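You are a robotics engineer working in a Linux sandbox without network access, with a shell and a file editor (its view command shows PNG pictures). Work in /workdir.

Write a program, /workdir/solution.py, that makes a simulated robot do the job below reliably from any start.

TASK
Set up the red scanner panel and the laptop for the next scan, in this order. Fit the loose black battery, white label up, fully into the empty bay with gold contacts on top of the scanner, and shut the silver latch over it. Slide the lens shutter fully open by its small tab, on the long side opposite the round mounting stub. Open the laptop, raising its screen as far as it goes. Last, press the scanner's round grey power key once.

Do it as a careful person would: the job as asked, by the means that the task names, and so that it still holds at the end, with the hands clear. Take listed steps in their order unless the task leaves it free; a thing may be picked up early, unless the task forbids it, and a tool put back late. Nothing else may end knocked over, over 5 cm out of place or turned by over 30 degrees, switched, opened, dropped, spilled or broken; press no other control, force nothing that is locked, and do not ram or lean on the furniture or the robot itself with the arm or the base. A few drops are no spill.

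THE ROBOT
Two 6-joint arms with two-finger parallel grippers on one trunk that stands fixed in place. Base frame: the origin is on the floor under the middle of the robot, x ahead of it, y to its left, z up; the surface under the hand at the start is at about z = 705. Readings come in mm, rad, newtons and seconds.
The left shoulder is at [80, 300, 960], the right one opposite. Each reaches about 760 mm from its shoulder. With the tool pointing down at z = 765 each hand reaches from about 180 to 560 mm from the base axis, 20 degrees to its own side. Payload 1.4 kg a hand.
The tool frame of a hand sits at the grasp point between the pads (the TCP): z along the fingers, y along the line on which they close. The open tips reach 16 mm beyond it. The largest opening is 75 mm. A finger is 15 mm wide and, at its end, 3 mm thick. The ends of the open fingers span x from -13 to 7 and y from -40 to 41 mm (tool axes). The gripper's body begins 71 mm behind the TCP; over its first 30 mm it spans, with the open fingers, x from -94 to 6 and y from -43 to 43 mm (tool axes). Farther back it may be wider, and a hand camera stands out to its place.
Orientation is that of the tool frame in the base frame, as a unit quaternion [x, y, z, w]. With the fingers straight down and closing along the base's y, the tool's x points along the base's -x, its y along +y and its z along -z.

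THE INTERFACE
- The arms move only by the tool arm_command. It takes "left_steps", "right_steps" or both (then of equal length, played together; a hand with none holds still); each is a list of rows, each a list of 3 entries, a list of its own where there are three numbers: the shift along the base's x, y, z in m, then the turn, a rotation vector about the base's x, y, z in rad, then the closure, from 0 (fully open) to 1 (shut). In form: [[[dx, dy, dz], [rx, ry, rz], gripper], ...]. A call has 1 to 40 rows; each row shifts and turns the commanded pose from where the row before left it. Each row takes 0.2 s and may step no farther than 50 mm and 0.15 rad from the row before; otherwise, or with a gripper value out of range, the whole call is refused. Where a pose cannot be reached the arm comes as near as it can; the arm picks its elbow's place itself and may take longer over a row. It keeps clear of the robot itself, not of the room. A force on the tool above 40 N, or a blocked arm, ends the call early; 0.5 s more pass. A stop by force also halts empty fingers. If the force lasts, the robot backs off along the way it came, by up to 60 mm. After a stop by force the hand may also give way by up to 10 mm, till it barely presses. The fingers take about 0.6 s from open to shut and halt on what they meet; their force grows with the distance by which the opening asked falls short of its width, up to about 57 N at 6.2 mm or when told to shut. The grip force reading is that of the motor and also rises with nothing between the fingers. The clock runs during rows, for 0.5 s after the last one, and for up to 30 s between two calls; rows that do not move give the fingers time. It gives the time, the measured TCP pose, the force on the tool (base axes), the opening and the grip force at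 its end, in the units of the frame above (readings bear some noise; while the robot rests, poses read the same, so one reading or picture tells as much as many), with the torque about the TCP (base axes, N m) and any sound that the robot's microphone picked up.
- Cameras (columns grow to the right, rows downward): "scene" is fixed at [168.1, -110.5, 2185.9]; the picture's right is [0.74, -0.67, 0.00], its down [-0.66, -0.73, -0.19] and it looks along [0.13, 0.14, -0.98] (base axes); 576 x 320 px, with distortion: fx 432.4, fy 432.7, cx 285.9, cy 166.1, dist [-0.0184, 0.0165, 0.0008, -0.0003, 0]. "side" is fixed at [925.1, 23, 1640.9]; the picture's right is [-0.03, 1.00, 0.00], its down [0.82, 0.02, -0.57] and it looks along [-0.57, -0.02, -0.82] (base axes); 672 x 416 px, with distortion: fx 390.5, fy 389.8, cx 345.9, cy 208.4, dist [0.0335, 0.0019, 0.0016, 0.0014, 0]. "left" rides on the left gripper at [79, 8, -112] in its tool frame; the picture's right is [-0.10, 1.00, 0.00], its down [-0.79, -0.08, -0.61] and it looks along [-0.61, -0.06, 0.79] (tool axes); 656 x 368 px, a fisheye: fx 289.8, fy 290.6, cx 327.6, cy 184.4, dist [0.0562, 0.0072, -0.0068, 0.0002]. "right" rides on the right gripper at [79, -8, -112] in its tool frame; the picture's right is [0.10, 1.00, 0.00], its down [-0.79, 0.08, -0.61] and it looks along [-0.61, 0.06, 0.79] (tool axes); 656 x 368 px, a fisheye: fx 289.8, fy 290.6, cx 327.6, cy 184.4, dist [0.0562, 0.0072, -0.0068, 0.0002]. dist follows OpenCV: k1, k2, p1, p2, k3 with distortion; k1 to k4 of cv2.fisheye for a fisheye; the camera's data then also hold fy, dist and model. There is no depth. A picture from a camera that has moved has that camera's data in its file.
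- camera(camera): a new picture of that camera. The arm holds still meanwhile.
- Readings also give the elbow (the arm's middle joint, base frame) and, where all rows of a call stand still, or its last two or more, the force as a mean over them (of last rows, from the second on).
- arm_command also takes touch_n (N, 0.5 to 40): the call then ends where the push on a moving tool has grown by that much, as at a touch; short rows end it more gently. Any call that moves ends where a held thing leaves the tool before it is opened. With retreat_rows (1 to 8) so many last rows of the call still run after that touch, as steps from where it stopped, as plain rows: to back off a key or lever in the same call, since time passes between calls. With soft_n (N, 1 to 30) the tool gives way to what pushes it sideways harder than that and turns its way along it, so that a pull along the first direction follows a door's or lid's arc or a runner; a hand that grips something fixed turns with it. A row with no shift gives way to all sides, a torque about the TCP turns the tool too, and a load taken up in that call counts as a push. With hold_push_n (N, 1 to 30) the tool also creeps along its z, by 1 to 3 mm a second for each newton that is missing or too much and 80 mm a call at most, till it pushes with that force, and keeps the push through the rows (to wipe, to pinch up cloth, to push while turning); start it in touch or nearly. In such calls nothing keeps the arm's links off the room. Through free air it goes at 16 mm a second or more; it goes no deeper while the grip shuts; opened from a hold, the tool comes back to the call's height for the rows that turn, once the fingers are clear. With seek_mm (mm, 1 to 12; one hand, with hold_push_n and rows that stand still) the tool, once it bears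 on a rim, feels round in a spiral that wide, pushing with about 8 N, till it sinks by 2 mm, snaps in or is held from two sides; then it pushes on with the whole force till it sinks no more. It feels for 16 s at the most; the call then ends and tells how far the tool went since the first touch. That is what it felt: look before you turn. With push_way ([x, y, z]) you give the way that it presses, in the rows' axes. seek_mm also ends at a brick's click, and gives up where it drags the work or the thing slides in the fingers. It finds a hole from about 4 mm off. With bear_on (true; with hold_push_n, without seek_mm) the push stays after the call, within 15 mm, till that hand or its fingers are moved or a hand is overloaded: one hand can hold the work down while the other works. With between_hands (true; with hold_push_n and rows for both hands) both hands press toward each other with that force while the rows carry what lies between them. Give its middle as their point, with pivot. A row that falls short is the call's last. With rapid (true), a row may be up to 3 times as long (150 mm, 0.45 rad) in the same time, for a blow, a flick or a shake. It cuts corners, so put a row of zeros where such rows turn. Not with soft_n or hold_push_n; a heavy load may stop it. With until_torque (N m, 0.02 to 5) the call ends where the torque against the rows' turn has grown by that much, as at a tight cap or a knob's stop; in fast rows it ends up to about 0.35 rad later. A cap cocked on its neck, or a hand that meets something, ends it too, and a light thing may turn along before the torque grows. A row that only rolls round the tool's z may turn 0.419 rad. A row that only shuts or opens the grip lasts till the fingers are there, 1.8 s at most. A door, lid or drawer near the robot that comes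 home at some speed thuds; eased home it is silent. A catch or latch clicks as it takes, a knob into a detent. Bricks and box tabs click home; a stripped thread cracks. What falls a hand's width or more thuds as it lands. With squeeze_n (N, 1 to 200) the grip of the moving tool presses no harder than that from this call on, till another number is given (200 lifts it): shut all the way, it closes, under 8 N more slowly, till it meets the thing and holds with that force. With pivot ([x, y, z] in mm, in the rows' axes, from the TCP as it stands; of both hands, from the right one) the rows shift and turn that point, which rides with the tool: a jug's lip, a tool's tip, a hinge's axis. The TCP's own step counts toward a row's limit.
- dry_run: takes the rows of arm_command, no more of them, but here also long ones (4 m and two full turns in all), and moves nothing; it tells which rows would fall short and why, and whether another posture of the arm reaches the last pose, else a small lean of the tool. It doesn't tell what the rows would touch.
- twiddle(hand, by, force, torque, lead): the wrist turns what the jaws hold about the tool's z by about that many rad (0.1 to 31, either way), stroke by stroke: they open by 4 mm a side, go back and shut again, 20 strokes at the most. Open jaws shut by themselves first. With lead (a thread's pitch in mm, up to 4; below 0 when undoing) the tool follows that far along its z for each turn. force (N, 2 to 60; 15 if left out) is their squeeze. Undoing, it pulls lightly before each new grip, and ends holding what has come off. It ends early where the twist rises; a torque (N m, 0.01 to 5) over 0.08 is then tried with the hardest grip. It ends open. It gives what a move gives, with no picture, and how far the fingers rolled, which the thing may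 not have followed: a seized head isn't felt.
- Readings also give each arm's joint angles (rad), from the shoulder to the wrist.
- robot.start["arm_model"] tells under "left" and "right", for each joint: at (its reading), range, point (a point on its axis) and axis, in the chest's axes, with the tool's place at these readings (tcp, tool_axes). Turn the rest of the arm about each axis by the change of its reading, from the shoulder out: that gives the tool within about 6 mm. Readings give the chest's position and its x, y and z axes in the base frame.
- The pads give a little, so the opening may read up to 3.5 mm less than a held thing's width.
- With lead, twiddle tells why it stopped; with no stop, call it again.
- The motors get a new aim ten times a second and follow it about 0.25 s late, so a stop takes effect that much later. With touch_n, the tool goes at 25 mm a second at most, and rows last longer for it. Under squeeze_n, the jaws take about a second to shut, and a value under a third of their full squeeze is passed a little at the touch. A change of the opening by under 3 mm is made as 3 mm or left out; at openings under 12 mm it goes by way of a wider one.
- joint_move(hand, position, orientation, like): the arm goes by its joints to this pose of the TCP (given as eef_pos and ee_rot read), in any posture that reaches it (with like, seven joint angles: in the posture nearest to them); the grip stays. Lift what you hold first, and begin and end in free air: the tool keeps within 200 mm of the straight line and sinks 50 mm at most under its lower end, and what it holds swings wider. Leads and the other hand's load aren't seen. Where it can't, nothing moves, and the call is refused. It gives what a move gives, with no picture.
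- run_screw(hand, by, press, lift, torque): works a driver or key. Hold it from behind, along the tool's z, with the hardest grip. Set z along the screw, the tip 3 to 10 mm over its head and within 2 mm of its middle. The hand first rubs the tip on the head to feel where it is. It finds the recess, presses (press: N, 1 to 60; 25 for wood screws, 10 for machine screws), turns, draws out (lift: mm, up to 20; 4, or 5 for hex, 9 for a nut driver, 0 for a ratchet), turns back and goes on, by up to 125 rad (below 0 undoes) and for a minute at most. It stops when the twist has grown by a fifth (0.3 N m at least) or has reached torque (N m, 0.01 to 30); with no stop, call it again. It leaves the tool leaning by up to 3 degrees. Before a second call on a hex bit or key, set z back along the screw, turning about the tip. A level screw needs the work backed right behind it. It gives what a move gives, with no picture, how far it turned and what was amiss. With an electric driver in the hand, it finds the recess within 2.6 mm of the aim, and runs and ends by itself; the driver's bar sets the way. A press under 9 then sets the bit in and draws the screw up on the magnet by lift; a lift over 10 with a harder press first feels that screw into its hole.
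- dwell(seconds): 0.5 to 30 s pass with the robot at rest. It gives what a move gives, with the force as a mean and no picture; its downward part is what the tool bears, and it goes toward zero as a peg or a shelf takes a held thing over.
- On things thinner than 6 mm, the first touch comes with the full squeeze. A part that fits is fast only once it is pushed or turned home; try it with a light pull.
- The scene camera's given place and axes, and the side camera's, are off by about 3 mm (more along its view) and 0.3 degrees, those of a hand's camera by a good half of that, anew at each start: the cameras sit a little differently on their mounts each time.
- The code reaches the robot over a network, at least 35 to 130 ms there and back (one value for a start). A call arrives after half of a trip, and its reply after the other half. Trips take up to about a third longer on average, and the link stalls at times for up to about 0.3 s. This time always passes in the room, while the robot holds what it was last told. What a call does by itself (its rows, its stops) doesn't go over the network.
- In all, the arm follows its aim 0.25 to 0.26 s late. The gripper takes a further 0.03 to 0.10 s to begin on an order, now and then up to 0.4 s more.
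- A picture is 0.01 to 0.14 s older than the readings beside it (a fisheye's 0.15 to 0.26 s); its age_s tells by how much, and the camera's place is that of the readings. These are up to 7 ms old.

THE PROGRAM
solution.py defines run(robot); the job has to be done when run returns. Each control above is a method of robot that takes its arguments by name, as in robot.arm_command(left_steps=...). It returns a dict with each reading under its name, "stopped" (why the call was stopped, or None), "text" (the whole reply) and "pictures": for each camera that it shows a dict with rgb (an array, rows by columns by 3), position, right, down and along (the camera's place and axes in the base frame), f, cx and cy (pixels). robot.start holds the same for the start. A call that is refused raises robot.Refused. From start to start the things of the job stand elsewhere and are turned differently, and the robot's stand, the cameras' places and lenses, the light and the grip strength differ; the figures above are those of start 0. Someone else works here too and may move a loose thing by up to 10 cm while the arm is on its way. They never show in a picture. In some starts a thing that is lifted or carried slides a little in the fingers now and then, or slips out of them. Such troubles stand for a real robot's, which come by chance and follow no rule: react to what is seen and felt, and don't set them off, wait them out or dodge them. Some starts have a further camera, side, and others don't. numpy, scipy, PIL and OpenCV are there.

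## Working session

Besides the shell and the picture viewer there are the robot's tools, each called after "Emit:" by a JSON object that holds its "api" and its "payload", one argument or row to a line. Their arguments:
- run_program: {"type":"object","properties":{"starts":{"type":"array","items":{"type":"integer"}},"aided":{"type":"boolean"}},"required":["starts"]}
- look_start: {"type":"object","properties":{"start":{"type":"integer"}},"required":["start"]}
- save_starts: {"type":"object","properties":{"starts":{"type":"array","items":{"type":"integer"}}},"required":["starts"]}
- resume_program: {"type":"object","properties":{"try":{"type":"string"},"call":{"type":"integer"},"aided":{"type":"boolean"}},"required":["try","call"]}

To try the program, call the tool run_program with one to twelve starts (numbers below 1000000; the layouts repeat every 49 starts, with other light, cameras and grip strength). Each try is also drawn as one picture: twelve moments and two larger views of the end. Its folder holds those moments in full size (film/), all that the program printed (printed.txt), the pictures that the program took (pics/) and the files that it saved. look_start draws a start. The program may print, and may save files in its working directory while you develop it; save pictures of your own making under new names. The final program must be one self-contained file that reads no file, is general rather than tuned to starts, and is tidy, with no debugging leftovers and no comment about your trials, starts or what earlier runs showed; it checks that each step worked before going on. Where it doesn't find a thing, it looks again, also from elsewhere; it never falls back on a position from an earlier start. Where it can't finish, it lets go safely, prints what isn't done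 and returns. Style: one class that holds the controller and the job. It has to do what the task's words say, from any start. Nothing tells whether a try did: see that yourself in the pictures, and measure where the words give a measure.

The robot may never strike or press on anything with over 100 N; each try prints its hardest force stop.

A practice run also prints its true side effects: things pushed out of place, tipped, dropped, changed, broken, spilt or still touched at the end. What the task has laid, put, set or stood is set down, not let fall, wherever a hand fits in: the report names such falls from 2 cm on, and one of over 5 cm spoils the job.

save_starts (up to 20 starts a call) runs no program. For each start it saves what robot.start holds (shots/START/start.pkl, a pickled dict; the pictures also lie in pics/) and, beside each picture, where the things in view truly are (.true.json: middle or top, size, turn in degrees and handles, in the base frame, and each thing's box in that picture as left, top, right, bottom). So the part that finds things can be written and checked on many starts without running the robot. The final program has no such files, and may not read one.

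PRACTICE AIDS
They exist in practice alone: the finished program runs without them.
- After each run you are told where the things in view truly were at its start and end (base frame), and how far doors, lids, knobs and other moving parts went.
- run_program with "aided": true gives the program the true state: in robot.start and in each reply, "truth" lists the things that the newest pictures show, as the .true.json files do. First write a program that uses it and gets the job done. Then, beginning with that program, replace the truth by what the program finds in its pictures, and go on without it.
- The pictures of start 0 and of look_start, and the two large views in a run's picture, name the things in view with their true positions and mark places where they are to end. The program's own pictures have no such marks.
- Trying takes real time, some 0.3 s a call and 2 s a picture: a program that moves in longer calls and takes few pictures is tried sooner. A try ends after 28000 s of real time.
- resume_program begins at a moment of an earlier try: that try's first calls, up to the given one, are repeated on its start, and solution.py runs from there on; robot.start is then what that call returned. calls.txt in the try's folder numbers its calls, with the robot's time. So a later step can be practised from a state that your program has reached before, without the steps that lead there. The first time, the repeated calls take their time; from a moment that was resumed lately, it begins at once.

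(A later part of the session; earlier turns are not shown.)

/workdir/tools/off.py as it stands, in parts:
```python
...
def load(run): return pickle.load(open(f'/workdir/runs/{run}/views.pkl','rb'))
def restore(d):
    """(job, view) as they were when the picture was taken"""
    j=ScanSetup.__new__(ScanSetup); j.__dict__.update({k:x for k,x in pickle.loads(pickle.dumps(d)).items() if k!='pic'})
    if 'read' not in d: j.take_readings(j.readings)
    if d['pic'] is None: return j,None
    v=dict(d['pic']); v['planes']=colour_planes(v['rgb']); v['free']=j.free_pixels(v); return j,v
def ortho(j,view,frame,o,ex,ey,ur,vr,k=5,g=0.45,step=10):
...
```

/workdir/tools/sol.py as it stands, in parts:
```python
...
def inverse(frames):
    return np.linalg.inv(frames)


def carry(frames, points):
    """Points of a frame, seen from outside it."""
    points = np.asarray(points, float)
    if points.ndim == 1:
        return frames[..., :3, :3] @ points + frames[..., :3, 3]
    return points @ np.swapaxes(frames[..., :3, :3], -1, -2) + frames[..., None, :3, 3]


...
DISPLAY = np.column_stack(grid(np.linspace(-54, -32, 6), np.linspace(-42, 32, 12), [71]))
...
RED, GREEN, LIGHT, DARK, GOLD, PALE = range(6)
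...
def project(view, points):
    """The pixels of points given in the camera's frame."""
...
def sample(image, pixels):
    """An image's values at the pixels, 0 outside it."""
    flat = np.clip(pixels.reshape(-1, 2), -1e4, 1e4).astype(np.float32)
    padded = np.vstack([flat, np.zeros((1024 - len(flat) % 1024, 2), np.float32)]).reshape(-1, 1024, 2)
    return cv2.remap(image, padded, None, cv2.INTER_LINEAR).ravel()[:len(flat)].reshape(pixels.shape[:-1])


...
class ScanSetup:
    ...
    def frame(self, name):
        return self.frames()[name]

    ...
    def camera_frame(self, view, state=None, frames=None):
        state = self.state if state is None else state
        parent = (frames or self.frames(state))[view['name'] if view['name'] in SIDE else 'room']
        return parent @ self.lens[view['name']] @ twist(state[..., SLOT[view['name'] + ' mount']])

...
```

```bash
cd /workdir; tools/pr 020_start14 400; tools/py <<'E'
V=load('020_start14')
ims=[]
for i,d in enumerate(V):
    if d['pic'] is None: continue
    j,v=restore(d)
    px=project(v,carry(inverse(j.camera_frame(v))@j.frame('scanner'),DISPLAY))
    b=-sample(v['planes'][GOLD],px); fr=sample(v['free'],px)
    print(i,v['name'],d['readings']['t'],np.round(np.percentile(b,(10,25,50,75)),2),fr.mean().round(2))
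    im=ortho(j,v,j.frame('scanner'),(0,0,71),(0,1,0),(-1,0,0),(-140,50),(15,70),k=2,g=0.6,step=1000)
    cv2.putText(im,str(i),(2,14),0,0.5,(0,255,255)); ims.append(im)
while len(ims)%4: ims.append(ims[0]*0)
cv2.imwrite('/workdir/v/a.png',np.vstack([np.hstack(ims[i:i+4]) for i in range(0,len(ims),4)]))
E
```

```text
/workdir/runs/020_start14
key l t218 err [0.1 0.  2.2] [-0.3  0.3  0.2] F [-0.3, 0.3, 1.7] w 0.0 37.5
chest axes: [[1.0, 0.0, 0.0], [0.0, 1.0, 0.0], [0.0, 0.0, 1.0]]
[('scanner power key', {'centre': [371.0, 237.0, 775.0], 'moves': 'slides', 'axis': [0.0, 0.0, -1.0], 'now': -0.0, 'shut_open': [0.0, 2.0]})]
key l t220 err [0.1 0.4 0.2] [-0.2  0.3  0.3] F [0.6, -0.9, 2.3] w 0.0 38.0
chest axes: [[1.0, 0.0, 0.0], [0.0, 1.0, 0.0], [0.0, 0.0, 1.0]]
[('scanner power key', {'centre': [371.0, 237.0, 775.0], 'moves': 'slides', 'axis': [0.0, 0.0, -1.0], 'now': -0.0, 'shut_open': [0.0, 2.0]})]
  HEARD 220.8 click
key l t221 err [-0.1  0.4 -0.8] [-0.3  0.2  0.3] F [-0.1, -0.4, 2.5] w 0.0 37.0
heard: click
[('scanner power key', {'centre': [371.0, 237.0, 775.0], 'moves': 'slides', 'axis': [0.0, 0.0, -1.0], 'now': 0.8, 'shut_open': [0.0, 2.0]})]
key l t222 err [-0.2  0.1 -1.7] [-0.2  0.2  0.3] F [0.1, 0.1, 3.4] w 0.0 37.3
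chest axes: [[1.0, 0.0, 0.0], [0.0, 1.0, 0.0], [0.0, 0.0, 1.0]]
[('scanner power key', {'centre': [371.0, 237.0, 774.0], 'moves': 'slides', 'axis': [0.0, 0.0, -1.0], 'now': 1.5, 'shut_open': [0.0, 2.0]})]
key l t223 err [-0.2 -0.2 -1.7] [-0.3  0.3  0.2] F [0.1, -0.4, 4.8] w 0.0 37.5
chest axes: [[1.0, 0.0, 0.0], [0.0, 1.0, 0.0], [0.0, 0.0, 1.0]]
[('scanner power key', {'centre': [371.0, 237.0, 774.0], 'moves': 'slides', 'axis': [0.0, 0.0, -1.0], 'now': 1.5, 'shut_open': [0.0, 2.0]})]
  see 10 left ('scanner',) 1.00 84 True
display [-0.    0.    0.08] t229
True
[('scanner power key', {'centre': [371.0, 237.0, 775.0], 'moves': 'slides', 'axis': [0.0, 0.0, -1.0], 'now': -0.0, 'shut_open': [0.0, 2.0]}), ('laptop power key', {'centre': [755.0, 495.0, 738.0], 'moves': 'slides', 'axis': [0.0, 0.0, -1.0], 'now': -0.0, 'shut_open': [0.0, 2.0]})]
['red scanner panel', 'battery latch', 'lens shutter', 'laptop lid', 'scanner power key', 'scanner scan key', 'battery pack', 'laptop space key', 'laptop', 'laptop enter key', 'laptop power key']
{'name': 'red scanner panel', 'centre': [427.0, 122.0, 755.0], 'size': [241.0, 320.0, 100.0], 'yaw': -136.0, 'tilt': 0, 'foot_top_z': [705.0, 804.0]}
key l t237 err [ 0.2 -0.1  3.5] [ 0.1  0.  -0.3] F [-1.6, 0.5, 0.9] w 0.0 37.7
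chest axes: [[1.0, 0.0, 0.0], [0.0, 1.0, 0.0], [0.0, 0.0, 1.0]]
[('scanner power key', {'centre': [371.0, 237.0, 775.0], 'moves': 'slides', 'axis': [0.0, 0.0, -1.0], 'now': -0.0, 'shut_open': [0.0, 2.0]}), ('laptop power key', {'centre': [755.0, 495.0, 738.0], 'moves': 'slides', 'axis': [0.0, 0.0, -1.0], 'now': -0.0, 'shut_open': [0.0, 2.0]})]
key l t238 err [1.3 0.3 1.8] [ 0.2 -0.1  0.1] F [0.4, 0.3, 1.4] w 0.0 37.9
chest axes: [[1.0, 0.0, 0.0], [0.0, 1.0, 0.0], [0.0, 0.0, 1.0]]
[('scanner power key', {'centre': [371.0, 237.0, 775.0], 'moves': 'slides', 'axis': [0.0, 0.0, -1.0], 'now': -0.0, 'shut_open': [0.0, 2.0]}), ('laptop power key', {'centre': [755.0, 495.0, 738.0], 'moves': 'slides', 'axis': [0.0, 0.0, -1.0], 'now': -0.0, 'shut_open': [0.0, 2.0]})]
key l t240 err [1.5 0.1 0.9] [ 0.2 -0.2  0. ] F [0.0, 0.5, 2.2] w 0.0 37.9
chest axes: [[1.0, 0.0, 0.0], [0.0, 1.0, 0.0], [0.0, 0.0, 1.0]]
[('scanner power key', {'centre': [371.0, 237.0, 775.0], 'moves': 'slides', 'axis': [0.0, 0.0, -1.0], 'now': -0.0, 'shut_open': [0.0, 2.0]}), ('laptop power key', {'centre': [755.0, 495.0, 738.0], 'moves': 'slides', 'axis': [0.0, 0.0, -1.0], 'now': -0.0, 'shut_open': [0.0, 2.0]})]
  HEARD 240.8 click
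key l t241 err [ 1.9  0.4 -0.7] [ 0.2 -0.2 -0. ] F [-0.5, -0.1, 1.8] w 0.0 38.0
heard: click
[('scanner power key', {'centre': [371.0, 237.0, 775.0], 'moves': 'slides', 'axis': [0.0, 0.0, -1.0], 'now': 0.7, 'shut_open': [0.0, 2.0]}), ('laptop power key', {'centre': [755.0, 495.0, 738.0], 'moves': 'slides', 'axis': [0.0, 0.0, -1.0], 'now': -0.0, 'shut_open': [0.0, 2.0]})]
key l t242 err [ 1.8  0.4 -1.9] [ 0.2 -0.1 -0. ] F [-1.4, 0.0, 3.1] w 0.0 37.6
chest axes: [[1.0, 0.0, 0.0], [0.0, 1.0, 0.0], [0.0, 0.0, 1.0]]
[('scanner power key', {'centre': [371.0, 237.0, 774.0], 'moves': 'slides', 'axis': [0.0, 0.0, -1.0], 'now': 1.5, 'shut_open': [0.0, 2.0]}), ('laptop power key', {'centre': [755.0, 495.0, 738.0], 'moves': 'slides', 'axis': [0.0, 0.0, -1.0], 'now': -0.0, 'shut_open': [0.0, 2.0]})]
  see 23 left ('scanner',) 0.99 84 True
display [0.1  0.13 0.23] t247
True
[('scanner power key', {'centre': [371.0, 237.0, 775.0], 'moves': 'slides', 'axis': [0.0, 0.0, -1.0], 'now': -0.0, 'shut_open': [0.0, 2.0]}), ('laptop power key', {'centre': [755.0, 495.0, 738.0], 'moves': 'slides', 'axis': [0.0, 0.0, -1.0], 'now': -0.0, 'shut_open': [0.0, 2.0]})]
['red scanner panel', 'battery latch', 'lens shutter', 'laptop lid', 'scanner power key', 'scanner scan key', 'battery pack', 'laptop space key', 'laptop', 'laptop enter key', 'laptop power key']
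{'name': 'red scanner panel', 'centre': [427.0, 122.0, 755.0], 'size': [241.0, 320.0, 100.0], 'yaw': -136.0, 'tilt': 0, 'foot_top_z': [705.0, 804.0]}
0 left 218.4 [-0.01 -0.01 -0.01 -0.  ] 0.67
1 scene 218.4 [-0.    0.    0.    0.01] 1.0
2 left 219.6 [-0.02 -0.01 -0.01 -0.  ] 0.63
3 scene 219.6 [0.   0.   0.   0.01] 1.0
4 left 220.8 [0.03 0.11 0.14 0.52] 0.6
5 scene 220.8 [0.06 0.11 0.15 0.3 ] 1.0
6 left 222.0 [0.05 0.09 0.15 0.44] 0.57
7 scene 222.0 [0.06 0.11 0.15 0.3 ] 1.0
8 left 223.2 [0.06 0.08 0.15 0.44] 0.56
9 scene 223.2 [0.06 0.11 0.15 0.3 ] 1.0
10 left 228.7 [-0.   -0.    0.    0.08] 1.0
11 left 228.7 [-0.   -0.    0.    0.08] 1.0
12 scene 228.7 [-0.  0.  0.  0.] 0.8
13 left 237.2 [-0.01 -0.01 -0.01 -0.  ] 0.72
14 scene 237.2 [-0.    0.    0.    0.01] 1.0
15 left 238.4 [-0.01 -0.01 -0.01 -0.  ] 0.7
16 scene 238.4 [-0.    0.    0.    0.01] 1.0
17 left 239.6 [-0.02 -0.01 -0.01 -0.  ] 0.68
18 scene 239.6 [0.   0.   0.   0.01] 1.0
19 left 240.8 [0.08 0.12 0.16 0.37] 0.65
20 scene 240.8 [0.06 0.11 0.15 0.3 ] 1.0
21 left 241.9 [0.08 0.11 0.18 0.37] 0.61
22 scene 241.9 [0.06 0.11 0.15 0.3 ] 1.0
23 left 247.4 [0.05 0.1  0.12 0.35] 1.0
24 left 247.4 [0.08 0.1  0.12 0.23] 1.0
25 scene 247.4 [0.06 0.11 0.15 0.3 ] 0.78
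```

View /workdir/v/a.png

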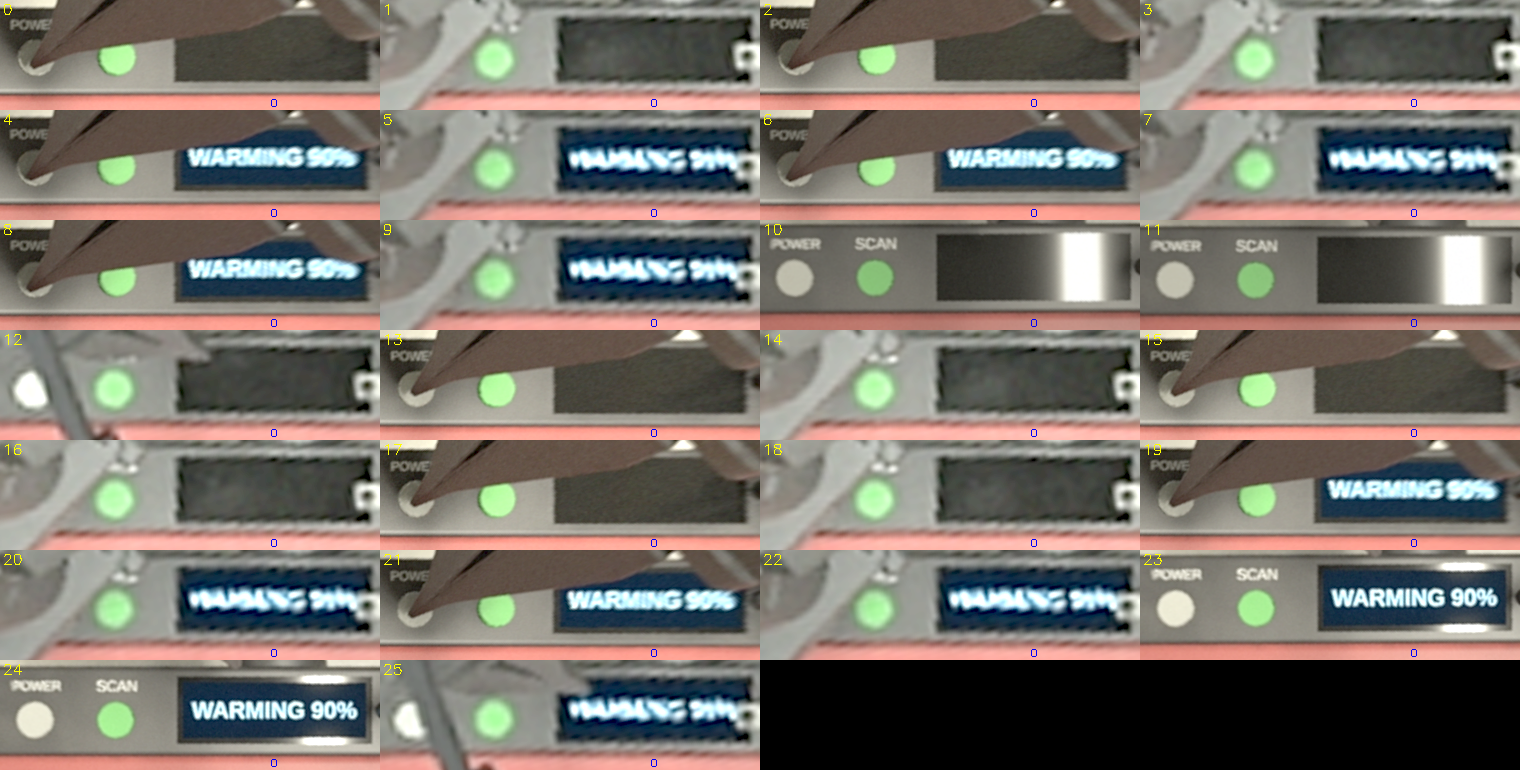

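```bash
cd /workdir; for r in 018_start0 019_start2 019_start14 019_start3 019_start25; do echo $r; tools/pr $r | tail -16 | grep -A12 -m1 '^key' | grep -v "  see"; done; tail -50 runs/020_start14/calls.txt | cut -c1-200; echo; tail -12 runs/019_start14/calls.txt | cut -c1-300;  tail -12 runs/019_start25/calls.txt | cut -c1-300
```

```text
018_start0
key l t301 err [ 0.4 -1.4  6.4] [-0.2 -0.1  0.1] F [1.9, -2.4, 0.7] w 0.0 39.2
  HEARD 302.2 click
key l t302 err [-0.1  0.5 -1.1] [ 0.1 -0.1 -0.2] F [-0.5, -1.9, 4.3] w 0.0 39.3
key l t304 err [ 0.2  1.4 -2.6] [ 0.3 -0.2 -0.3] F [1.4, -1.0, 12.6] w 0.0 39.4
DONE press the power key t307
All is done.
019_start2
019_start14
key l t217 err [-0.3 -0.1  7.2] [-0.   0.1  0. ] F [-0.2, 0.5, 1.4] w 0.0 37.4
  HEARD 218.4 click
key l t218 err [ 0.6  0.6 -1. ] [-0.   0.   0.1] F [-0.3, 0.2, 4.5] w 0.0 37.1
key l t220 err [ 0.6  0.7 -1.4] [-0.  -0.   0.2] F [1.6, -0.5, 9.7] w 0.0 37.2
display [-0.    0.    0.08] t225
DONE press the power key t225
All is done.
019_start3
key l t296 err [ 2.4 -2.1  9.2] [-0.4 -0.3  0.4] F [-1.1, 1.0, -0.1] w 0.0 43.7
  HEARD 297.3 click
key l t297 err [ 1.9 -0.7 -1.2] [-0.1 -0.3 -0.3] F [0.2, -0.5, 4.3] w 0.0 43.8
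key l t298 err [ 2.2 -0.6 -1.7] [-0.  -0.4 -0.3] F [3.1, -1.8, 8.7] w 0.0 43.6
display [0.11 0.15 0.28] t303
DONE press the power key t303
All is done.
019_start25
key r t390 err [ 0.1 -0.1  9.1] [ 0.1 -0.2  0.1] F [0.1, 0.4, 1.3] w 0.0 40.6
  HEARD 391.4 click
key r t391 err [-1.9 -0.7  1.5] [-0.1  0.4  0.1] F [-6.4, -4.1, 3.0] w 0.0 40.7
key r t392 err [-1.6 -0.8  0.5] [-0.3  0.4  0.1] F [-1.3, -0.6, 8.0] w 0.0 40.6
display [0.09 0.11 0.27] t396
DONE press the power key t396
All is done.
168 215.7 s arm_command
169 217.2 s arm_command
170 218.4 s arm_command
171 218.5 s camera
172 218.6 s camera
173 219.6 s arm_command
174 219.7 s camera
175 219.8 s camera
176 220.8 s arm_command
177 220.9 s camera
178 221.0 s camera
179 222.0 s arm_command
180 222.1 s camera
181 222.2 s camera
182 223.2 s arm_command
183 223.2 s camera
184 223.3 s camera
185 225.2 s arm_command
186 228.7 s arm_command
187 228.7 s camera
188 228.9 s camera
189 229.1 s camera
190 232.3 s arm_command
191 233.7 s arm_command
192 234.6 s arm_command
193 235.6 s arm_command
194 237.2 s arm_command
195 237.3 s camera
196 237.4 s camera
197 238.4 s arm_command
198 238.5 s camera
199 238.6 s camera
200 239.6 s arm_command
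201 239.6 s camera
202 239.7 s camera
203 240.8 s arm_command
204 240.8 s camera
205 240.9 s camera
206 241.9 s arm_command
207 242.0 s camera
208 242.1 s camera
209 243.9 s arm_command
210 247.4 s arm_command
211 247.5 s camera
212 247.7 s camera
213 247.8 s camera
214 251.0 s arm_command
215 252.4 s arm_command
216 253.4 s arm_command
217 254.3 s arm_command

167 214.4 s camera
168 215.7 s arm_command
169 215.7 s camera
170 217.0 s arm_command
171 218.4 s arm_command
172 219.6 s arm_command
173 221.4 s arm_command
174 224.9 s arm_command
175 225.0 s camera
176 228.4 s arm_command
177 228.5 s camera
178 228.6 s camera
292 387.7 s arm_command
293 388.7 s arm_command
294 388.8 s camera
295 390.0 s arm_command
296 391.4 s arm_command
297 392.5 s arm_command
298 394.5 s arm_command
299 396.4 s arm_command
300 396.4 s camera
301 399.9 s arm_command
302 400.0 s camera
303 400.1 s camera
```

```bash
cd /workdir; tools/pr 019_start25 220 | grep -v "  see .*True$" | sed -n '/^drag laptop/,$p' | head -150
```

```text
drag laptop left hold [ -80.  -218.4  169.7   10.9 -144.4  -83.1] way [ 0.34 -0.94  0.  ] to [ 28.6 -52.5   0.    0.    0.   17.2] t116
  see 22 left ('screen',) 0.00 0 False
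push 4/3 of 92 8.0 N soft 1.5 l t132 err [ 2.  -2.5  1.1] [-0.1 -0.1 -1. ] F [9.1, 1.9, -4.6] w 12.0 57.8
push 4/12 of 92 7.3 N soft 1.5 l t133 err [ 1.5 -3.2  1.4] [-0.2 -0.2 -0.9] F [11.7, 4.5, -6.4] w 12.0 58.0
push 5/7 of 92 12.3 N soft 1.5 l t134 err [ 2.5 -3.2  1.4] [-0.1 -0.2 -1.2] F [15.0, 4.1, -7.1] w 12.0 57.9
push 5/8 of 92 15.2 N soft 1.5 l t135 err [ 2.1 -3.9  1.3] [-0.2 -0.2 -1.2] F [19.5, 5.3, -7.4] w 12.0 58.2
push 9/8 of 92 18.7 N soft 1.5 l t136 err [ 2.5 -3.3  0.7] [-0.  -0.2 -1.3] F [17.2, 7.5, -8.2] w 12.0 58.0
push 19/17 of 92 18.0 N soft 1.6 l t137 err [ 1.2 -2.3 -0.2] [ 0.2 -0.2 -0.9] F [14.2, 7.4, -8.7] w 12.0 58.1
push 37/35 of 92 16.8 N soft 1.8 l t139 err [ 0.9 -0.8 -2. ] [ 0.4  0.  -1.1] F [8.9, 9.0, -7.6] w 12.0 58.4
push 51/53 of 92 15.7 N soft 1.9 l t140 err [-0.3 -0.2 -3.2] [ 0.5  0.6 -0.4] F [5.7, 13.2, -5.3] w 12.3 57.9
push 64/67 of 92 16.7 N soft 2.1 l t141 err [-1.2  2.  -3.9] [ 0.8  0.7 -0.1] F [9.0, 13.8, -6.5] w 12.6 57.9
push 76/80 of 92 18.2 N soft 2.2 l t143 err [-2.9  2.4 -3.9] [1.4 0.8 0.7] F [9.4, 15.0, -7.4] w 12.6 58.1
push 80/82 of 92 20.0 N soft 2.2 l t144 err [-3.4  2.5 -3.2] [1.6 0.7 0.7] F [10.7, 14.3, -7.0] w 12.3 58.0
push 83/83 of 92 20.9 N soft 2.2 l t145 err [-3.4  3.1 -2.6] [1.7 0.6 0.5] F [8.4, 15.8, -8.0] w 12.3 57.6
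push 86/86 of 92 20.9 N soft 2.3 l t146 err [-4.   3.6 -1.9] [1.8 0.5 0.2] F [10.0, 16.3, -7.2] w 12.3 58.6
push 90/89 of 92 20.9 N soft 2.3 l t147 err [-3.8  4.2 -1.4] [1.7 0.6 0.2] F [8.8, 16.5, -7.9] w 12.3 58.2
push 92/92 of 92 20.5 N soft 2.3 l t148 err [-4.6  4.2 -1.2] [1.8 0.5 0.3] F [7.5, 16.5, -7.3] w 12.3 57.8
  see 25 scene ('laptop',) 0.00 0 False
  scan lid True 1.00 64 value 28.9
       laptop [651.8 142.5 -73.1]
dragged [ 19.5 -57.3   0.1  -0.    0.   14.3]; from home [ 19.5 -57.3   0.1  -0.    0.   14.3] t156
stroke left [29. 98.] [-120.  -242.    -6.1    4.3 -103.8 -145.4] t156
push 0/3 of 295 4.6 N soft 5.1 l t165 err [ 1.6  0.8 -0.3] [ 0.4  0.9 -0.3] F [-0.9, -3.2, -9.0] w 0.0 28.5
push 1/3 of 295 6.7 N soft 5.1 l t166 err [ 1.4  1.1 -0.6] [ 0.4  0.8 -0.3] F [-4.0, -3.1, -8.7] w 0.0 28.8
push 3/4 of 295 8.6 N soft 5.1 l t168 err [ 1.6  1.9 -0.9] [ 0.4  0.8 -0.4] F [-6.9, -1.0, -4.9] w 0.0 28.4
push 4/7 of 295 8.8 N soft 5.1 l t169 err [ 1.5  2.  -1.1] [ 0.5  0.9 -0.3] F [-6.1, -0.6, -9.1] w 0.0 28.4
push 11/7 of 295 10.9 N soft 5.0 l t170 err [ 2.4  3.9 -1.7] [-0.1 -0.1 -0.4] F [-3.7, -1.2, -9.9] w 0.0 28.7
push 20/25 of 295 10.1 N soft 5.0 l t171 err [ 3.3  5.1 -2.2] [ 0.5  1.3 -0.3] F [-5.7, -1.2, -10.8] w 0.0 28.3
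push 36/36 of 295 11.1 N soft 4.8 l t173 err [ 2.6  5.1 -2.9] [ 0.1  0.7 -0.4] F [-3.7, -0.5, -11.4] w 0.0 27.9
push 52/52 of 295 11.1 N soft 4.6 l t174 err [ 2.   4.8 -3.2] [-0.1  0.4 -0.2] F [-6.2, 0.1, -10.2] w 0.0 28.6
push 69/68 of 295 11.1 N soft 4.4 l t175 err [ 2.   4.5 -3.1] [ 0.   0.2 -0.1] F [-5.8, -2.4, -9.7] w 0.0 29.1
push 86/85 of 295 10.9 N soft 4.1 l t176 err [ 2.1  4.3 -2.9] [-0.2  0.6 -0.2] F [-6.5, -2.2, -9.1] w 0.0 28.5
push 105/102 of 295 10.6 N soft 3.8 l t177 err [ 1.6  2.8 -2.7] [-0.2 -0.2 -0.5] F [-6.0, -2.0, -7.9] w 0.0 28.5
push 122/121 of 295 9.8 N soft 3.5 l t179 err [ 1.6  1.7 -2.5] [-0.1  0.4 -0.7] F [-11.1, 0.5, -3.5] w 0.0 28.6
push 139/138 of 295 9.5 N soft 3.2 l t180 err [ 1.2  1.9 -2.5] [-0.3  0.5 -1. ] F [-16.5, 2.2, -3.4] w 0.0 29.0
push 155/155 of 295 9.2 N soft 2.9 l t181 err [ 0.5  1.3 -2.2] [-0.4  0.4 -0.7] F [-13.4, 0.1, -4.8] w 0.0 29.2
push 172/171 of 295 9.2 N soft 2.5 l t182 err [ 0.8  1.  -2.3] [-0.5  0.3 -1. ] F [-10.9, -0.7, -2.2] w 0.0 28.8
push 190/188 of 295 8.8 N soft 2.2 l t184 err [ 0.3  0.6 -2. ] [-0.3  0.3 -0.8] F [-5.8, -1.3, -2.8] w 0.0 29.1
push 207/206 of 295 7.9 N soft 1.9 l t185 err [ 0.7  0.4 -2.1] [-0.5  0.1 -0.6] F [-11.9, 0.5, -1.3] w 0.0 29.2
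push 225/223 of 295 7.4 N soft 1.6 l t186 err [ 0.6  0.2 -1.9] [-0.6  0.4 -0.6] F [-10.8, 0.7, -0.5] w 0.0 28.9
push 241/241 of 295 6.1 N soft 1.4 l t187 err [ 0.5 -0.  -2. ] [-0.3  0.3 -0.5] F [-12.2, -0.3, -2.0] w 0.0 29.0
push 258/257 of 295 6.1 N soft 1.2 l t189 err [ 0.  -0.6 -2.1] [-0.3  0.5 -0.6] F [-16.3, 1.9, -0.6] w 0.0 29.1
push 274/274 of 295 5.3 N soft 1.1 l t190 err [ 0.7 -0.9 -1.4] [-0.2  0.5 -0.6] F [-12.1, 0.9, -0.2] w 0.0 28.4
push 286/285 of 295 5.3 N soft 1.1 l t191 err [-0.3 -0.8 -1.9] [-0.3  0.2 -0.8] F [-17.4, 1.7, -0.1] w 0.0 29.3
push 288/289 of 295 4.4 N soft 1.1 l t192 err [ 0.4 -0.6 -1.5] [-0.3  0.3 -0.5] F [-12.6, 0.7, 0.0] w 0.0 28.8
push 292/291 of 295 5.3 N soft 1.1 l t193 err [ 0.5 -0.8 -1.4] [-0.3  0.6 -0.6] F [-2.1, -1.6, 0.0] w 0.0 29.3
push 295/295 of 295 4.4 N soft 1.1 l t194 err [ 0.2 -1.  -1.7] [-0.4  0.5 -0.7] F [-13.0, 0.1, 0.0] w 0.0 29.2
  see 27 scene ('laptop',) 0.92 11 False
lid by tip 97.8 t195
  scan lid True 0.85 52 value 94.9
       laptop [658.  147.7 -74.6]
lid 94.9 laptop [658.  147.7 704.8   0.    0.  -74.6] t200
stroke left [ 95. 133.] [-180.  -135.    -4.1   -5.1   -4.5   -0.6] t200
push 3/3 of 88 5.3 N soft 0.7 l t208 err [-0.2  3.3  1.8] [ 0.  -0.1  0.6] F [-13.9, -0.4, 3.5] w 0.0 29.1
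push 10/9 of 88 5.3 N soft 0.6 l t209 err [-0.9  2.7  1.8] [-0.  -0.1  0.6] F [-12.2, -2.0, 3.6] w 0.0 29.2
push 23/24 of 88 3.5 N soft 0.6 l t210 err [-0.1  2.9  0.9] [-0.   0.3  0.6] F [-12.8, -1.1, 2.7] w 0.0 29.0
push 38/39 of 88 5.3 N soft 1.0 l t212 err [-0.3  3.1  0.4] [0.2 0.1 0.8] F [-11.0, -1.2, 3.5] w 0.0 29.1
push 54/54 of 88 6.3 N soft 1.9 l t213 err [-0.6  3.6 -0. ] [0.1 0.4 0.4] F [-4.7, -0.9, 1.9] w 0.0 29.3
push 72/70 of 88 6.3 N soft 3.4 l t214 err [-2.1  2.9 -1.1] [0.1 0.7 0.5] F [-12.0, -1.7, 5.3] w 0.0 28.3
push 79/78 of 88 5.7 N soft 4.1 l t216 err [-1.6  2.6 -1.3] [0.  0.7 0.3] F [-13.0, -1.1, 6.8] w 0.0 29.0
push 82/82 of 88 5.5 N soft 4.5 l t216 err [0.1 1.5 0.2] [0.2 0.3 0.3] F [-15.2, -1.4, 8.2] w 0.0 28.4
push 84/85 of 88 5.5 N soft 4.8 l t217 err [0.8 1.2 2. ] [ 0.2 -0.   0.1] F [-9.5, -1.4, 4.5] w 0.0 29.2
push 85/87 of 88 5.7 N soft 5.0 l t218 err [1.6 0.8 1.8] [ 0.2 -0.2  0. ] F [-20.0, -2.0, 7.3] w 0.0 28.8
push 87/88 of 88 7.6 N soft 5.2 l t220 err [1.4 0.8 2.5] [0.1 0.2 0.1] F [-10.5, -1.5, 8.0] w 0.0 28.9
lid by tip 128.8 t222
  scan lid True 0.87 53 value 128.3
       laptop [661.5 152.2 -76. ]
lid 128.3 laptop [661.5 152.2 704.7   0.    0.  -76. ] t227
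plan_drag 0.2s
drag laptop left hold [ -87.5 -300.    26.8   12.9  146.9   93.6] way [0. 1. 0.] to [ 3.2 39.8  0.   0.   0.  -9.3] t227
push 1/3 of 59 8.0 N soft 2.4 l t238 err [-0.8  0.4  1.7] [-0.  -0.5  0.1] F [-15.7, -1.4, 0.8] w 0.0 28.9
push 1/4 of 59 10.3 N soft 2.4 l t239 err [-0.5  0.8  2. ] [ 0.3 -0.4  0. ] F [-18.5, -4.0, 1.8] w 0.0 29.4
push 3/4 of 59 13.1 N soft 2.4 l t240 err [-0.9  1.4  2.9] [ 0.6 -0.5  0.6] F [-18.6, -3.3, -0.2] w 0.0 29.1
push 4/7 of 59 13.5 N soft 2.4 l t241 err [-1.3  0.7  2.5] [ 0.5 -0.4  0.6] F [-20.7, -4.7, 2.7] w 0.0 29.1
  !! left 241.7 stopped in row 2 (left hand): the force on the tool passed its limit at 40 N (the readings are from after the stop); the commanded pose is now the measured one 
  scan lid True 0.92 55 value 128.8
       laptop [661.5 153.6 -76.2]
dragged [-1.1  0.7 -0.2 -0.   0.  -0.3]; from home [  9.6 -48.6  -0.8  -0.    0.   11.2] t248
plan_drag 0.2s
drag laptop left hold [ -87.5 -300.    26.8   12.9  146.9   93.6] way [0. 1. 0.] to [ 3.2 39.8  0.   0.   0.  -9.3] t248
push 1/3 of 59 8.0 N soft 2.4 l t259 err [-0.6  0.7  2.6] [-0.  -0.7  0.2] F [-12.4, -2.9, -1.3] w 0.0 0.0
push 1/4 of 59 10.3 N soft 2.4 l t260 err [-0.3  1.2  2.7] [ 0.2 -0.5  0.2] F [-17.7, -1.7, 1.7] w 0.0 0.1
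push 2/4 of 59 13.1 N soft 2.4 l t261 err [-0.7  1.3  3.2] [ 0.3 -0.6  0.4] F [-19.8, -2.1, 2.4] w 0.0 0.1
push 5/5 of 59 15.4 N soft 2.4 l t262 err [-1.5  0.9  4. ] [ 0.3 -0.6  0.8] F [-20.1, -3.9, -0.3] w 0.0 0.1
push 11/11 of 59 15.4 N soft 2.5 l t264 err [-1.9  1.8  3.8] [ 0.6 -0.4  1.2] F [-18.3, -3.5, 1.2] w 0.0 0.0
  !! left 264.8 stopped in row 4 (left hand): the force on the tool passed its limit at 40 N (the readings are from after the stop); the commanded pose is now the measured one 
  scan lid True 0.90 56 value 128.8
       laptop [668.3 157.8 -77.9]
dragged [-2.1  7.  -0.   0.   0.  -1.6]; from home [  6.1 -42.5  -1.    0.    0.    9.5] t271
plan_drag 0.2s
drag laptop left hold [ -87.5 -300.    26.8   12.9  146.9   93.6] way [0. 1. 0.] to [ 3.2 39.8  0.   0.   0.  -9.3] t271
push 1/3 of 59 8.0 N soft 2.5 l t283 err [-0.1 -0.1  2.6] [ 0.1 -0.5 -0.1] F [-15.3, -1.6, 1.0] w 0.0 0.1
push 2/4 of 59 10.3 N soft 2.5 l t285 err [-0.5  0.   2.7] [ 0.1 -0.5  0.1] F [-15.7, -5.7, 4.8] w 0.0 0.0
push 2/5 of 59 12.6 N soft 2.5 l t286 err [-0.1  0.4  3.4] [ 0.2 -0.5  0.1] F [-20.5, -3.3, 1.1] w 0.0 0.1
push 3/5 of 59 15.3 N soft 2.5 l t287 err [-0.5  0.3  4. ] [ 0.3 -0.7  0.3] F [-22.0, -4.5, 1.9] w 0.0 0.1
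push 7/6 of 59 17.6 N soft 2.6 l t288 err [-0.5  0.6  4.8] [-0.  -0.8  1. ] F [-20.8, -3.6, 0.7] w 0.0 0.2
  !! left 289.3 stopped in row 3 (left hand): the force on the tool passed its limit at 40 N (the readings are from after the stop); the commanded pose is now the measured one 
  scan lid True 1.00 61 value 129.3
       laptop [673.7 160.1 -78.8]
dragged [-0.8  5.6  0.1  0.  -0.  -0.9]; from home [  4.3 -37.4  -1.1   0.    0.    8.6] t295
plan_drag 0.2s
drag laptop left hold [ -87.5 -300.    26.8   12.9  146.9   93.6] way [0. 1. 0.] to [ 3.2 39.8  0.   0.   0.  -9.3] t295
push 2/3 of 59 8.0 N soft 2.7 l t306 err [-0.7  0.3  0.8] [ 0.2  0.1 -0.1] F [-11.4, -1.7, 1.1] w 0.0 0.1
push 2/6 of 59 8.4 N soft 2.7 l t307 err [-0.2  0.4  0.9] [ 0.3  0.3 -0.5] F [-14.5, -4.5, -2.8] w 0.0 0.1
push 3/5 of 59 11.4 N soft 2.7 l t308 err [-0.6  0.5  1.7] [ 0.4  0.1 -0.1] F [-14.1, -4.4, -4.0] w 0.0 0.0
push 3/6 of 59 13.6 N soft 2.7 l t309 err [-0.4  0.8  1.8] [ 0.5  0.1 -0.4] F [-17.7, -4.4, 1.0] w 0.0 0.1
push 4/6 of 59 16.2 N soft 2.7 l t310 err [-1.   0.7  2.3] [ 0.6  0.  -0.1] F [-20.4, -4.8, 0.8] w 0.0 0.0
push 8/7 of 59 18.5 N soft 2.7 l t312 err [-0.6  0.8  3.5] [ 0.2 -0.3  0.3] F [-19.5, -3.3, -0.2] w 0.0 0.1
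  !! left 312.6 stopped in row 3 (left hand): the force on the tool passed its limit at 40 N (the readings are from after the stop); the commanded pose is now the measured one 
  scan lid True 1.00 61 value 129.3
       laptop [678.  162.  -79.5]
dragged [-0.8  4.4  0.1 -0.  -0.  -0.7]; from home [  2.8 -33.4  -1.2   0.    0.    7.8] t319
plan_drag 0.2s
drag laptop left hold [ -87.5 -300.    26.8   12.9  146.9   93.6] way [0. 1. 0.] to [ 3.2 39.8  0.   0.   0.  -9.3] t319
push 2/3 of 59 8.0 N soft 2.7 l t329 err [-0.5  0.3  2.6] [-0.1 -0.4  0.3] F [-11.8, -2.6, 0.0] w 0.0 0.2
push 2/6 of 59 8.4 N soft 2.7 l t330 err [-0.2  0.5  2.4] [ 0.3 -0.3 -0. ] F [-14.7, -3.7, -0.3] w 0.0 0.0
push 3/5 of 59 11.3 N soft 2.7 l t331 err [-0.4  0.9  3.2] [ 0.3 -0.4  0.2] F [-17.4, -3.2, 0.7] w 0.0 0.1
push 3/6 of 59 13.6 N soft 2.7 l t332 err [-0.3  0.8  3.6] [ 0.3 -0.5  0.1] F [-20.0, -3.8, 0.0] w 0.0 0.1
push 5/6 of 59 16.2 N soft 2.7 l t334 err [-0.4  1.2  4.2] [ 0.4 -0.6  0.3] F [-21.6, -3.6, 1.5] w 0.0 0.1
push 8/9 of 59 16.6 N soft 2.7 l t335 err [-0.4  0.7  4.5] [ 0.3 -0.6  0.3] F [-21.3, -2.7, 1.4] w 0.0 0.1
push 13/14 of 59 16.9 N soft 2.8 l t336 err [-0.8  0.5  4.8] [ 0.4 -0.6  0.1] F [-24.9, -3.1, 6.6] w 0.0 0.1
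  !! left 336.7 stopped in row 3 (left hand): the force on the tool passed its limit at 40 N (the readings are from after the stop); the commanded pose is now the measured one 
  scan lid True 1.00 61 value 129.5
       laptop [688.4 165.  -81.1]
dragged [-0.9 10.   0.2  0.  -0.  -1.6]; from home [  0.5 -23.8  -1.2   0.    0.    6.2] t343
plan_drag 0.2s
drag laptop left hold [ -87.5 -300.    26.8   12.9  146.9   93.6] way [0. 1. 0.] to [ 0.8 20.   0.   0.   0.  -4.6] t343
push 2/3 of 29 8.0 N soft 2.8 l t354 err [0.3 0.  3.9] [-0.3 -0.5  0.2] F [-11.2, -2.3, -3.1] w 0.0 0.0
push 2/6 of 29 8.4 N soft 2.8 l t355 err [0.5 0.2 3.8] [ 0.  -0.4 -0. ] F [-14.8, -4.1, -0.4] w 0.0 0.0
push 3/5 of 29 11.3 N soft 2.8 l t356 err [-0.1  0.4  4.3] [ 0.2 -0.5  0.3] F [-16.5, -3.2, -0.6] w 0.0 0.0
push 3/6 of 29 13.5 N soft 2.8 l t357 err [0.1 0.5 4.4] [ 0.2 -0.4 -0. ] F [-19.2, -3.5, 1.3] w 0.0 0.0
push 4/6 of 29 16.0 N soft 2.8 l t358 err [-0.5  0.5  5.2] [ 0.2 -0.6  0.4] F [-20.6, -3.2, -1.9] w 0.0 0.0
push 8/7 of 29 18.2 N soft 2.9 l t359 err [-0.7  0.4  6.2] [-0.1 -0.8  0.5] F [-21.0, -1.9, -0.2] w 0.0 0.0
push 14/16 of 29 17.9 N soft 2.9 l t360 err [-0.4  0.4  5.9] [-0.2 -0.6 -0.2] F [-22.7, -2.3, 3.1] w 0.0 0.0
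push 20/19 of 29 18.6 N soft 3.0 l t362 err [-0.2  0.7  7.3] [-0.5 -0.8  0.3] F [-21.2, -1.0, 2.3] w 0.0 0.1
push 24/23 of 29 18.2 N soft 3.0 l t363 err [-0.5  0.4  7.4] [-0.6 -0.8  0.3] F [-22.3, -1.5, 3.1] w 0.0 0.1
push 27/27 of 29 17.9 N soft 3.0 l t364 err [-0.8  0.1  7.3] [-0.4 -0.8  0.3] F [-23.4, -1.1, 5.4] w 0.0 0.0
push 29/29 of 29 17.9 N soft 3.0 l t365 err [-0.7  0.5  7.6] [-0.5 -0.8  0.3] F [-24.5, -0.7, 4.6] w 0.0 0.0
  scan lid True 0.97 58 value 129.5
       laptop [707.  170.6 -84.5]
dragged [-2.2 17.7  0.2 -0.   0.  -3.3]; from home [-3.6 -6.6 -1.1  0.   0.   2.9] t372
DONE open the laptop t372
key r t390 err [ 0.1 -0.1  9.1] [ 0.1 -0.2  0.1] F [0.1, 0.4, 1.3] w 0.0 40.6
  HEARD 391.4 click
key r t391 err [-1.9 -0.7  1.5] [-0.1  0.4  0.1] F [-6.4, -4.1, 3.0] w 0.0 40.7
key r t392 err [-1.6 -0.8  0.5] [-0.3  0.4  0.1] F [-1.3, -0.6, 8.0] w 0.0 40.6
display [0.09 0.11 0.27] t396
DONE press the power key t396
All is done.
```

```bash
cd /workdir; tools/pr 019_start36 220 | head -120
```

```text
/workdir/runs/019_start36
  detect scene scanner True
  see 1 side ('scanner',) 0.96 121 True
  detect scene laptop True
  see 1 side ('laptop',) 0.55 31 False
DONE find the scanner and the laptop t8
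  see 3 scene ('scanner',) 0.87 111 True
  see 3 side ('scanner',) 0.96 121 True
  see 3 scene ('laptop',) 0.82 42 True
  see 3 side ('laptop',) 0.62 35 True
  see 4 right ('scanner',) 0.98 51 True
pick right pitch -20 [ 0.  0. 29.] battery at [ 3.513e+02 -1.512e+02  7.050e+02 -0.000e+00  0.000e+00  2.000e-01]
  see 5 right ('scanner',) 0.99 96 True
  see 6 right ('scanner',) 1.00 13 False
  see 7 right ('scanner',) 0.00 0 False
  see 8 right ('battery',) 1.00 36 True
  see 8 right ('scanner',) 0.00 0 False
  see 9 right ('battery',) 1.00 36 True
  see 9 right ('scanner',) 1.00 36 True
  see 10 right ('battery',) 1.00 36 True
  see 10 right ('scanner',) 1.00 32 True
hover in bay [-2.7  4.4 11.9  4.1  6.6  0.2]
down in bay [-6.6  2.8 10.4  3.9  7.7  0.4]
in in bay [-1.   1.9  2.5  0.   0.5 -0.5]
  HEARD 56.2 snap
  see 11 right ('battery',) 1.00 36 True
  see 11 right ('scanner',) 0.55 28 False
end in bay [-3.1  2.9 -2.3 -0.8  0.3 -0.7]
  see 12 right ('scanner', 'battery') 0.84 85 True
left in bay [-1.6  1.9 -3.2 -0.7  0.  -0.6]
DONE fit the battery t62
  see 13 right ('scanner',) 0.92 60 True
  see 14 right ('scanner',) 0.94 49 True
push 3/3 of 78 0.0 N soft 7.3 r t79 err [ 0.7 -0.2 -0.3] [-0.2 -0.3  0.1] F [2.4, 1.5, -1.9] w 0.0 40.3
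push 4/9 of 78 0.0 N soft 7.3 r t80 err [0.3 0.2 0.6] [ 0.2 -0.7  0.3] F [7.0, 4.8, -0.5] w 0.0 39.7
push 12/7 of 78 2.2 N soft 6.9 r t81 err [-0.1  0.6  1.6] [-1.2  0.2 -0.4] F [-5.8, -1.7, -0.3] w 0.0 40.2
push 32/28 of 78 1.5 N soft 6.2 r t83 err [-1.9  0.   0.1] [-0.8  0.2 -0.3] F [6.2, 2.6, -0.6] w 0.0 40.7
push 48/48 of 78 0.8 N soft 6.1 r t85 err [0.8 0.3 4.2] [-0.1 -0.4 -0.1] F [-5.9, 0.3, 0.2] w 0.0 40.4
push 69/64 of 78 0.8 N soft 6.3 r t86 err [-0.3 -0.5  7.9] [-0.1 -1.6 -0.5] F [-8.1, -2.0, -0.6] w 0.0 40.2
push 73/72 of 78 0.0 N soft 6.5 r t87 err [0.3 1.1 6.6] [ 0.1 -0.8  0.1] F [-10.6, -1.9, -0.7] w 0.0 40.5
push 77/76 of 78 0.0 N soft 6.7 r t88 err [0.4 1.3 6.4] [ 0.1 -0.8 -0.1] F [-8.6, -0.6, 0.1] w 0.0 40.1
  see 15 right ('scanner',) 0.98 98 True
latch 66 t93
  see 16 right ('scanner',) 0.99 101 True
  see 17 right ('scanner',) 0.97 94 True
push 1/3 of 27 0.0 N soft 6.8 r t104 err [ 0.2 -0.4 -0.9] [-0.   0.4  0.1] F [-8.7, -0.5, -0.1] w 0.0 40.3
push 11/4 of 27 1.8 N soft 6.9 r t106 err [0.7 1.3 1.2] [-0.6 -0.9 -0.2] F [-8.4, -0.8, -0.5] w 0.0 40.1
  HEARD 107.0 click
push 21/17 of 27 0.8 N soft 7.2 r t107 err [-0.3  0.7  1.3] [ 0.1 -0.8  0.3] F [-8.8, -0.4, 0.4] w 0.0 40.4
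push 21/24 of 27 0.2 N soft 7.2 r t108 err [0.3 0.7 0. ] [-0.   0.7  0.4] F [-14.0, 0.1, -0.1] w 0.0 40.4
push 22/24 of 27 2.1 N soft 7.2 r t110 err [0.1 0.  0.3] [-0.1  0.7  0.3] F [-10.0, -0.7, 0.2] w 0.0 40.0
push 22/25 of 27 3.9 N soft 7.3 r t111 err [ 0.4  0.1 -1.2] [-0.1  0.8  0.3] F [-12.2, 0.9, 1.0] w 0.0 39.3
push 23/25 of 27 5.8 N soft 7.2 r t112 err [ 0.3 -0.  -0.8] [-0.2  0.6  0.3] F [2.6, 3.9, 2.5] w 0.0 39.8
push 27/26 of 27 7.0 N soft 7.3 r t114 err [ 2.3 -0.2 -0.9] [-0.1 -0.4  0.1] F [-12.7, 1.8, 0.0] w 0.0 40.7
  see 18 right ('scanner',) 1.00 98 True
latch 92 t119
DONE shut the latch t119
  see 19 right ('scanner',) 0.75 40 True
  see 20 right ('scanner',) 0.75 40 True
push 2/3 of 43 0.0 N soft 7.5 r t129 err [ 1.5 -0.6  1.8] [ 0.3 -0.2 -0.1] F [5.0, 3.9, -1.5] w 0.0 39.9
push 6/6 of 43 0.1 N soft 7.5 r t130 err [ 0.  -0.4  1. ] [-0.   0.2 -0.1] F [4.7, 3.6, -2.5] w 0.0 40.6
push 8/14 of 43 0.1 N soft 7.6 r t131 err [ 2.1 -1.4  1.9] [ 0.6 -0.8 -0.1] F [6.6, 4.9, -2.2] w 0.0 40.0
push 10/12 of 43 0.9 N soft 7.5 r t132 err [ 1.8 -1.1  3.3] [ 0.3 -0.4 -0.2] F [-0.5, 2.4, -0.9] w 0.0 40.1
push 14/14 of 43 1.2 N soft 7.5 r t134 err [-0.1  0.1  0.4] [ 0.   0.1 -0. ] F [2.5, 3.8, -1.1] w 0.0 40.0
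push 22/22 of 43 1.2 N soft 7.4 r t135 err [ 0.4 -0.2 -0.7] [-0.1  0.4 -0.2] F [4.5, 4.2, -1.7] w 0.0 40.2
push 34/33 of 43 1.2 N soft 7.4 r t136 err [ 0.3  0.4 -0.7] [-0.1  0.4 -0.3] F [5.5, 4.6, -1.2] w 0.0 39.9
push 36/37 of 43 1.1 N soft 7.4 r t137 err [-0.6 -0.1 -0.6] [-0.   0.2 -0.1] F [4.2, 3.4, -1.9] w 0.0 39.8
push 40/39 of 43 1.2 N soft 7.4 r t138 err [0.1 0.4 0.6] [-0.1  0.2 -0. ] F [1.6, 2.8, -2.3] w 0.0 39.8
push 41/43 of 43 1.1 N soft 7.4 r t139 err [-0.3 -0.4 -0.6] [-0.1  0.  -0.2] F [4.2, 3.9, -1.6] w 0.0 40.2
push 43/43 of 43 2.8 N soft 7.3 r t141 err [-1.5 -0.5 -0.9] [-0.3  0.5  0. ] F [3.2, 4.4, -0.9] w 0.0 40.4
  see 21 right ('scanner',) 0.71 56 True
shutter 31.0 t148
  see 22 right ('scanner',) 0.84 43 True
  see 23 right ('scanner',) 0.78 43 True
push 2/3 of 14 0.0 N soft 7.4 r t158 err [-0.1 -0.4  1. ] [ 0.2 -0.2  0.1] F [3.9, 2.1, -1.9] w 0.0 40.0
push 7/5 of 14 0.1 N soft 7.4 r t159 err [0.7 0.3 1. ] [0.  0.1 0. ] F [0.8, 1.6, -1.4] w 0.0 40.5
push 9/10 of 14 0.0 N soft 7.4 r t160 err [-0.   0.5  0.3] [-0.   0.1  0. ] F [4.9, 3.8, -2.2] w 0.0 40.2
push 13/12 of 14 0.1 N soft 7.4 r t162 err [0.6 0.2 1.1] [-0.1 -0.   0.1] F [7.0, 4.5, -1.9] w 0.0 40.5
  see 24 right ('scanner',) 0.70 55 True
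shutter 30.5 t168
  see 25 right ('scanner',) 0.88 45 True
  see 26 right ('scanner',) 0.76 42 True
push 3/3 of 15 0.0 N soft 7.4 r t182 err [-0.6  0.1 -1. ] [-0.2  0.1 -0. ] F [4.5, 3.0, -1.6] w 0.0 39.9
push 6/6 of 15 0.0 N soft 7.4 r t183 err [-0.9 -0.1 -0.9] [-0.2  0.2 -0. ] F [4.5, 3.0, -1.7] w 0.0 40.2
push 9/9 of 15 0.0 N soft 7.4 r t184 err [-0.6  0.2 -0.5] [-0.2  0.1  0. ] F [6.5, 2.5, -3.8] w 0.0 39.8
push 12/12 of 15 0.0 N soft 7.4 r t185 err [-0.8  0.5 -0.3] [-0.2  0.1  0.1] F [4.4, 3.1, -1.7] w 0.0 40.7
push 13/15 of 15 0.0 N soft 7.4 r t186 err [ 0.  -0.2  0.2] [ 0.3 -0.2  0. ] F [2.6, 3.4, -1.2] w 0.0 39.7
push 15/15 of 15 1.8 N soft 7.4 r t187 err [-0.9  0.3 -1.2] [-0.  0.  0.] F [3.7, 5.4, 0.3] w 0.0 39.9
  see 27 right ('scanner',) 0.71 57 True
shutter 30.5 t194
Not done: open the shutter, open the laptop, press the power key
```

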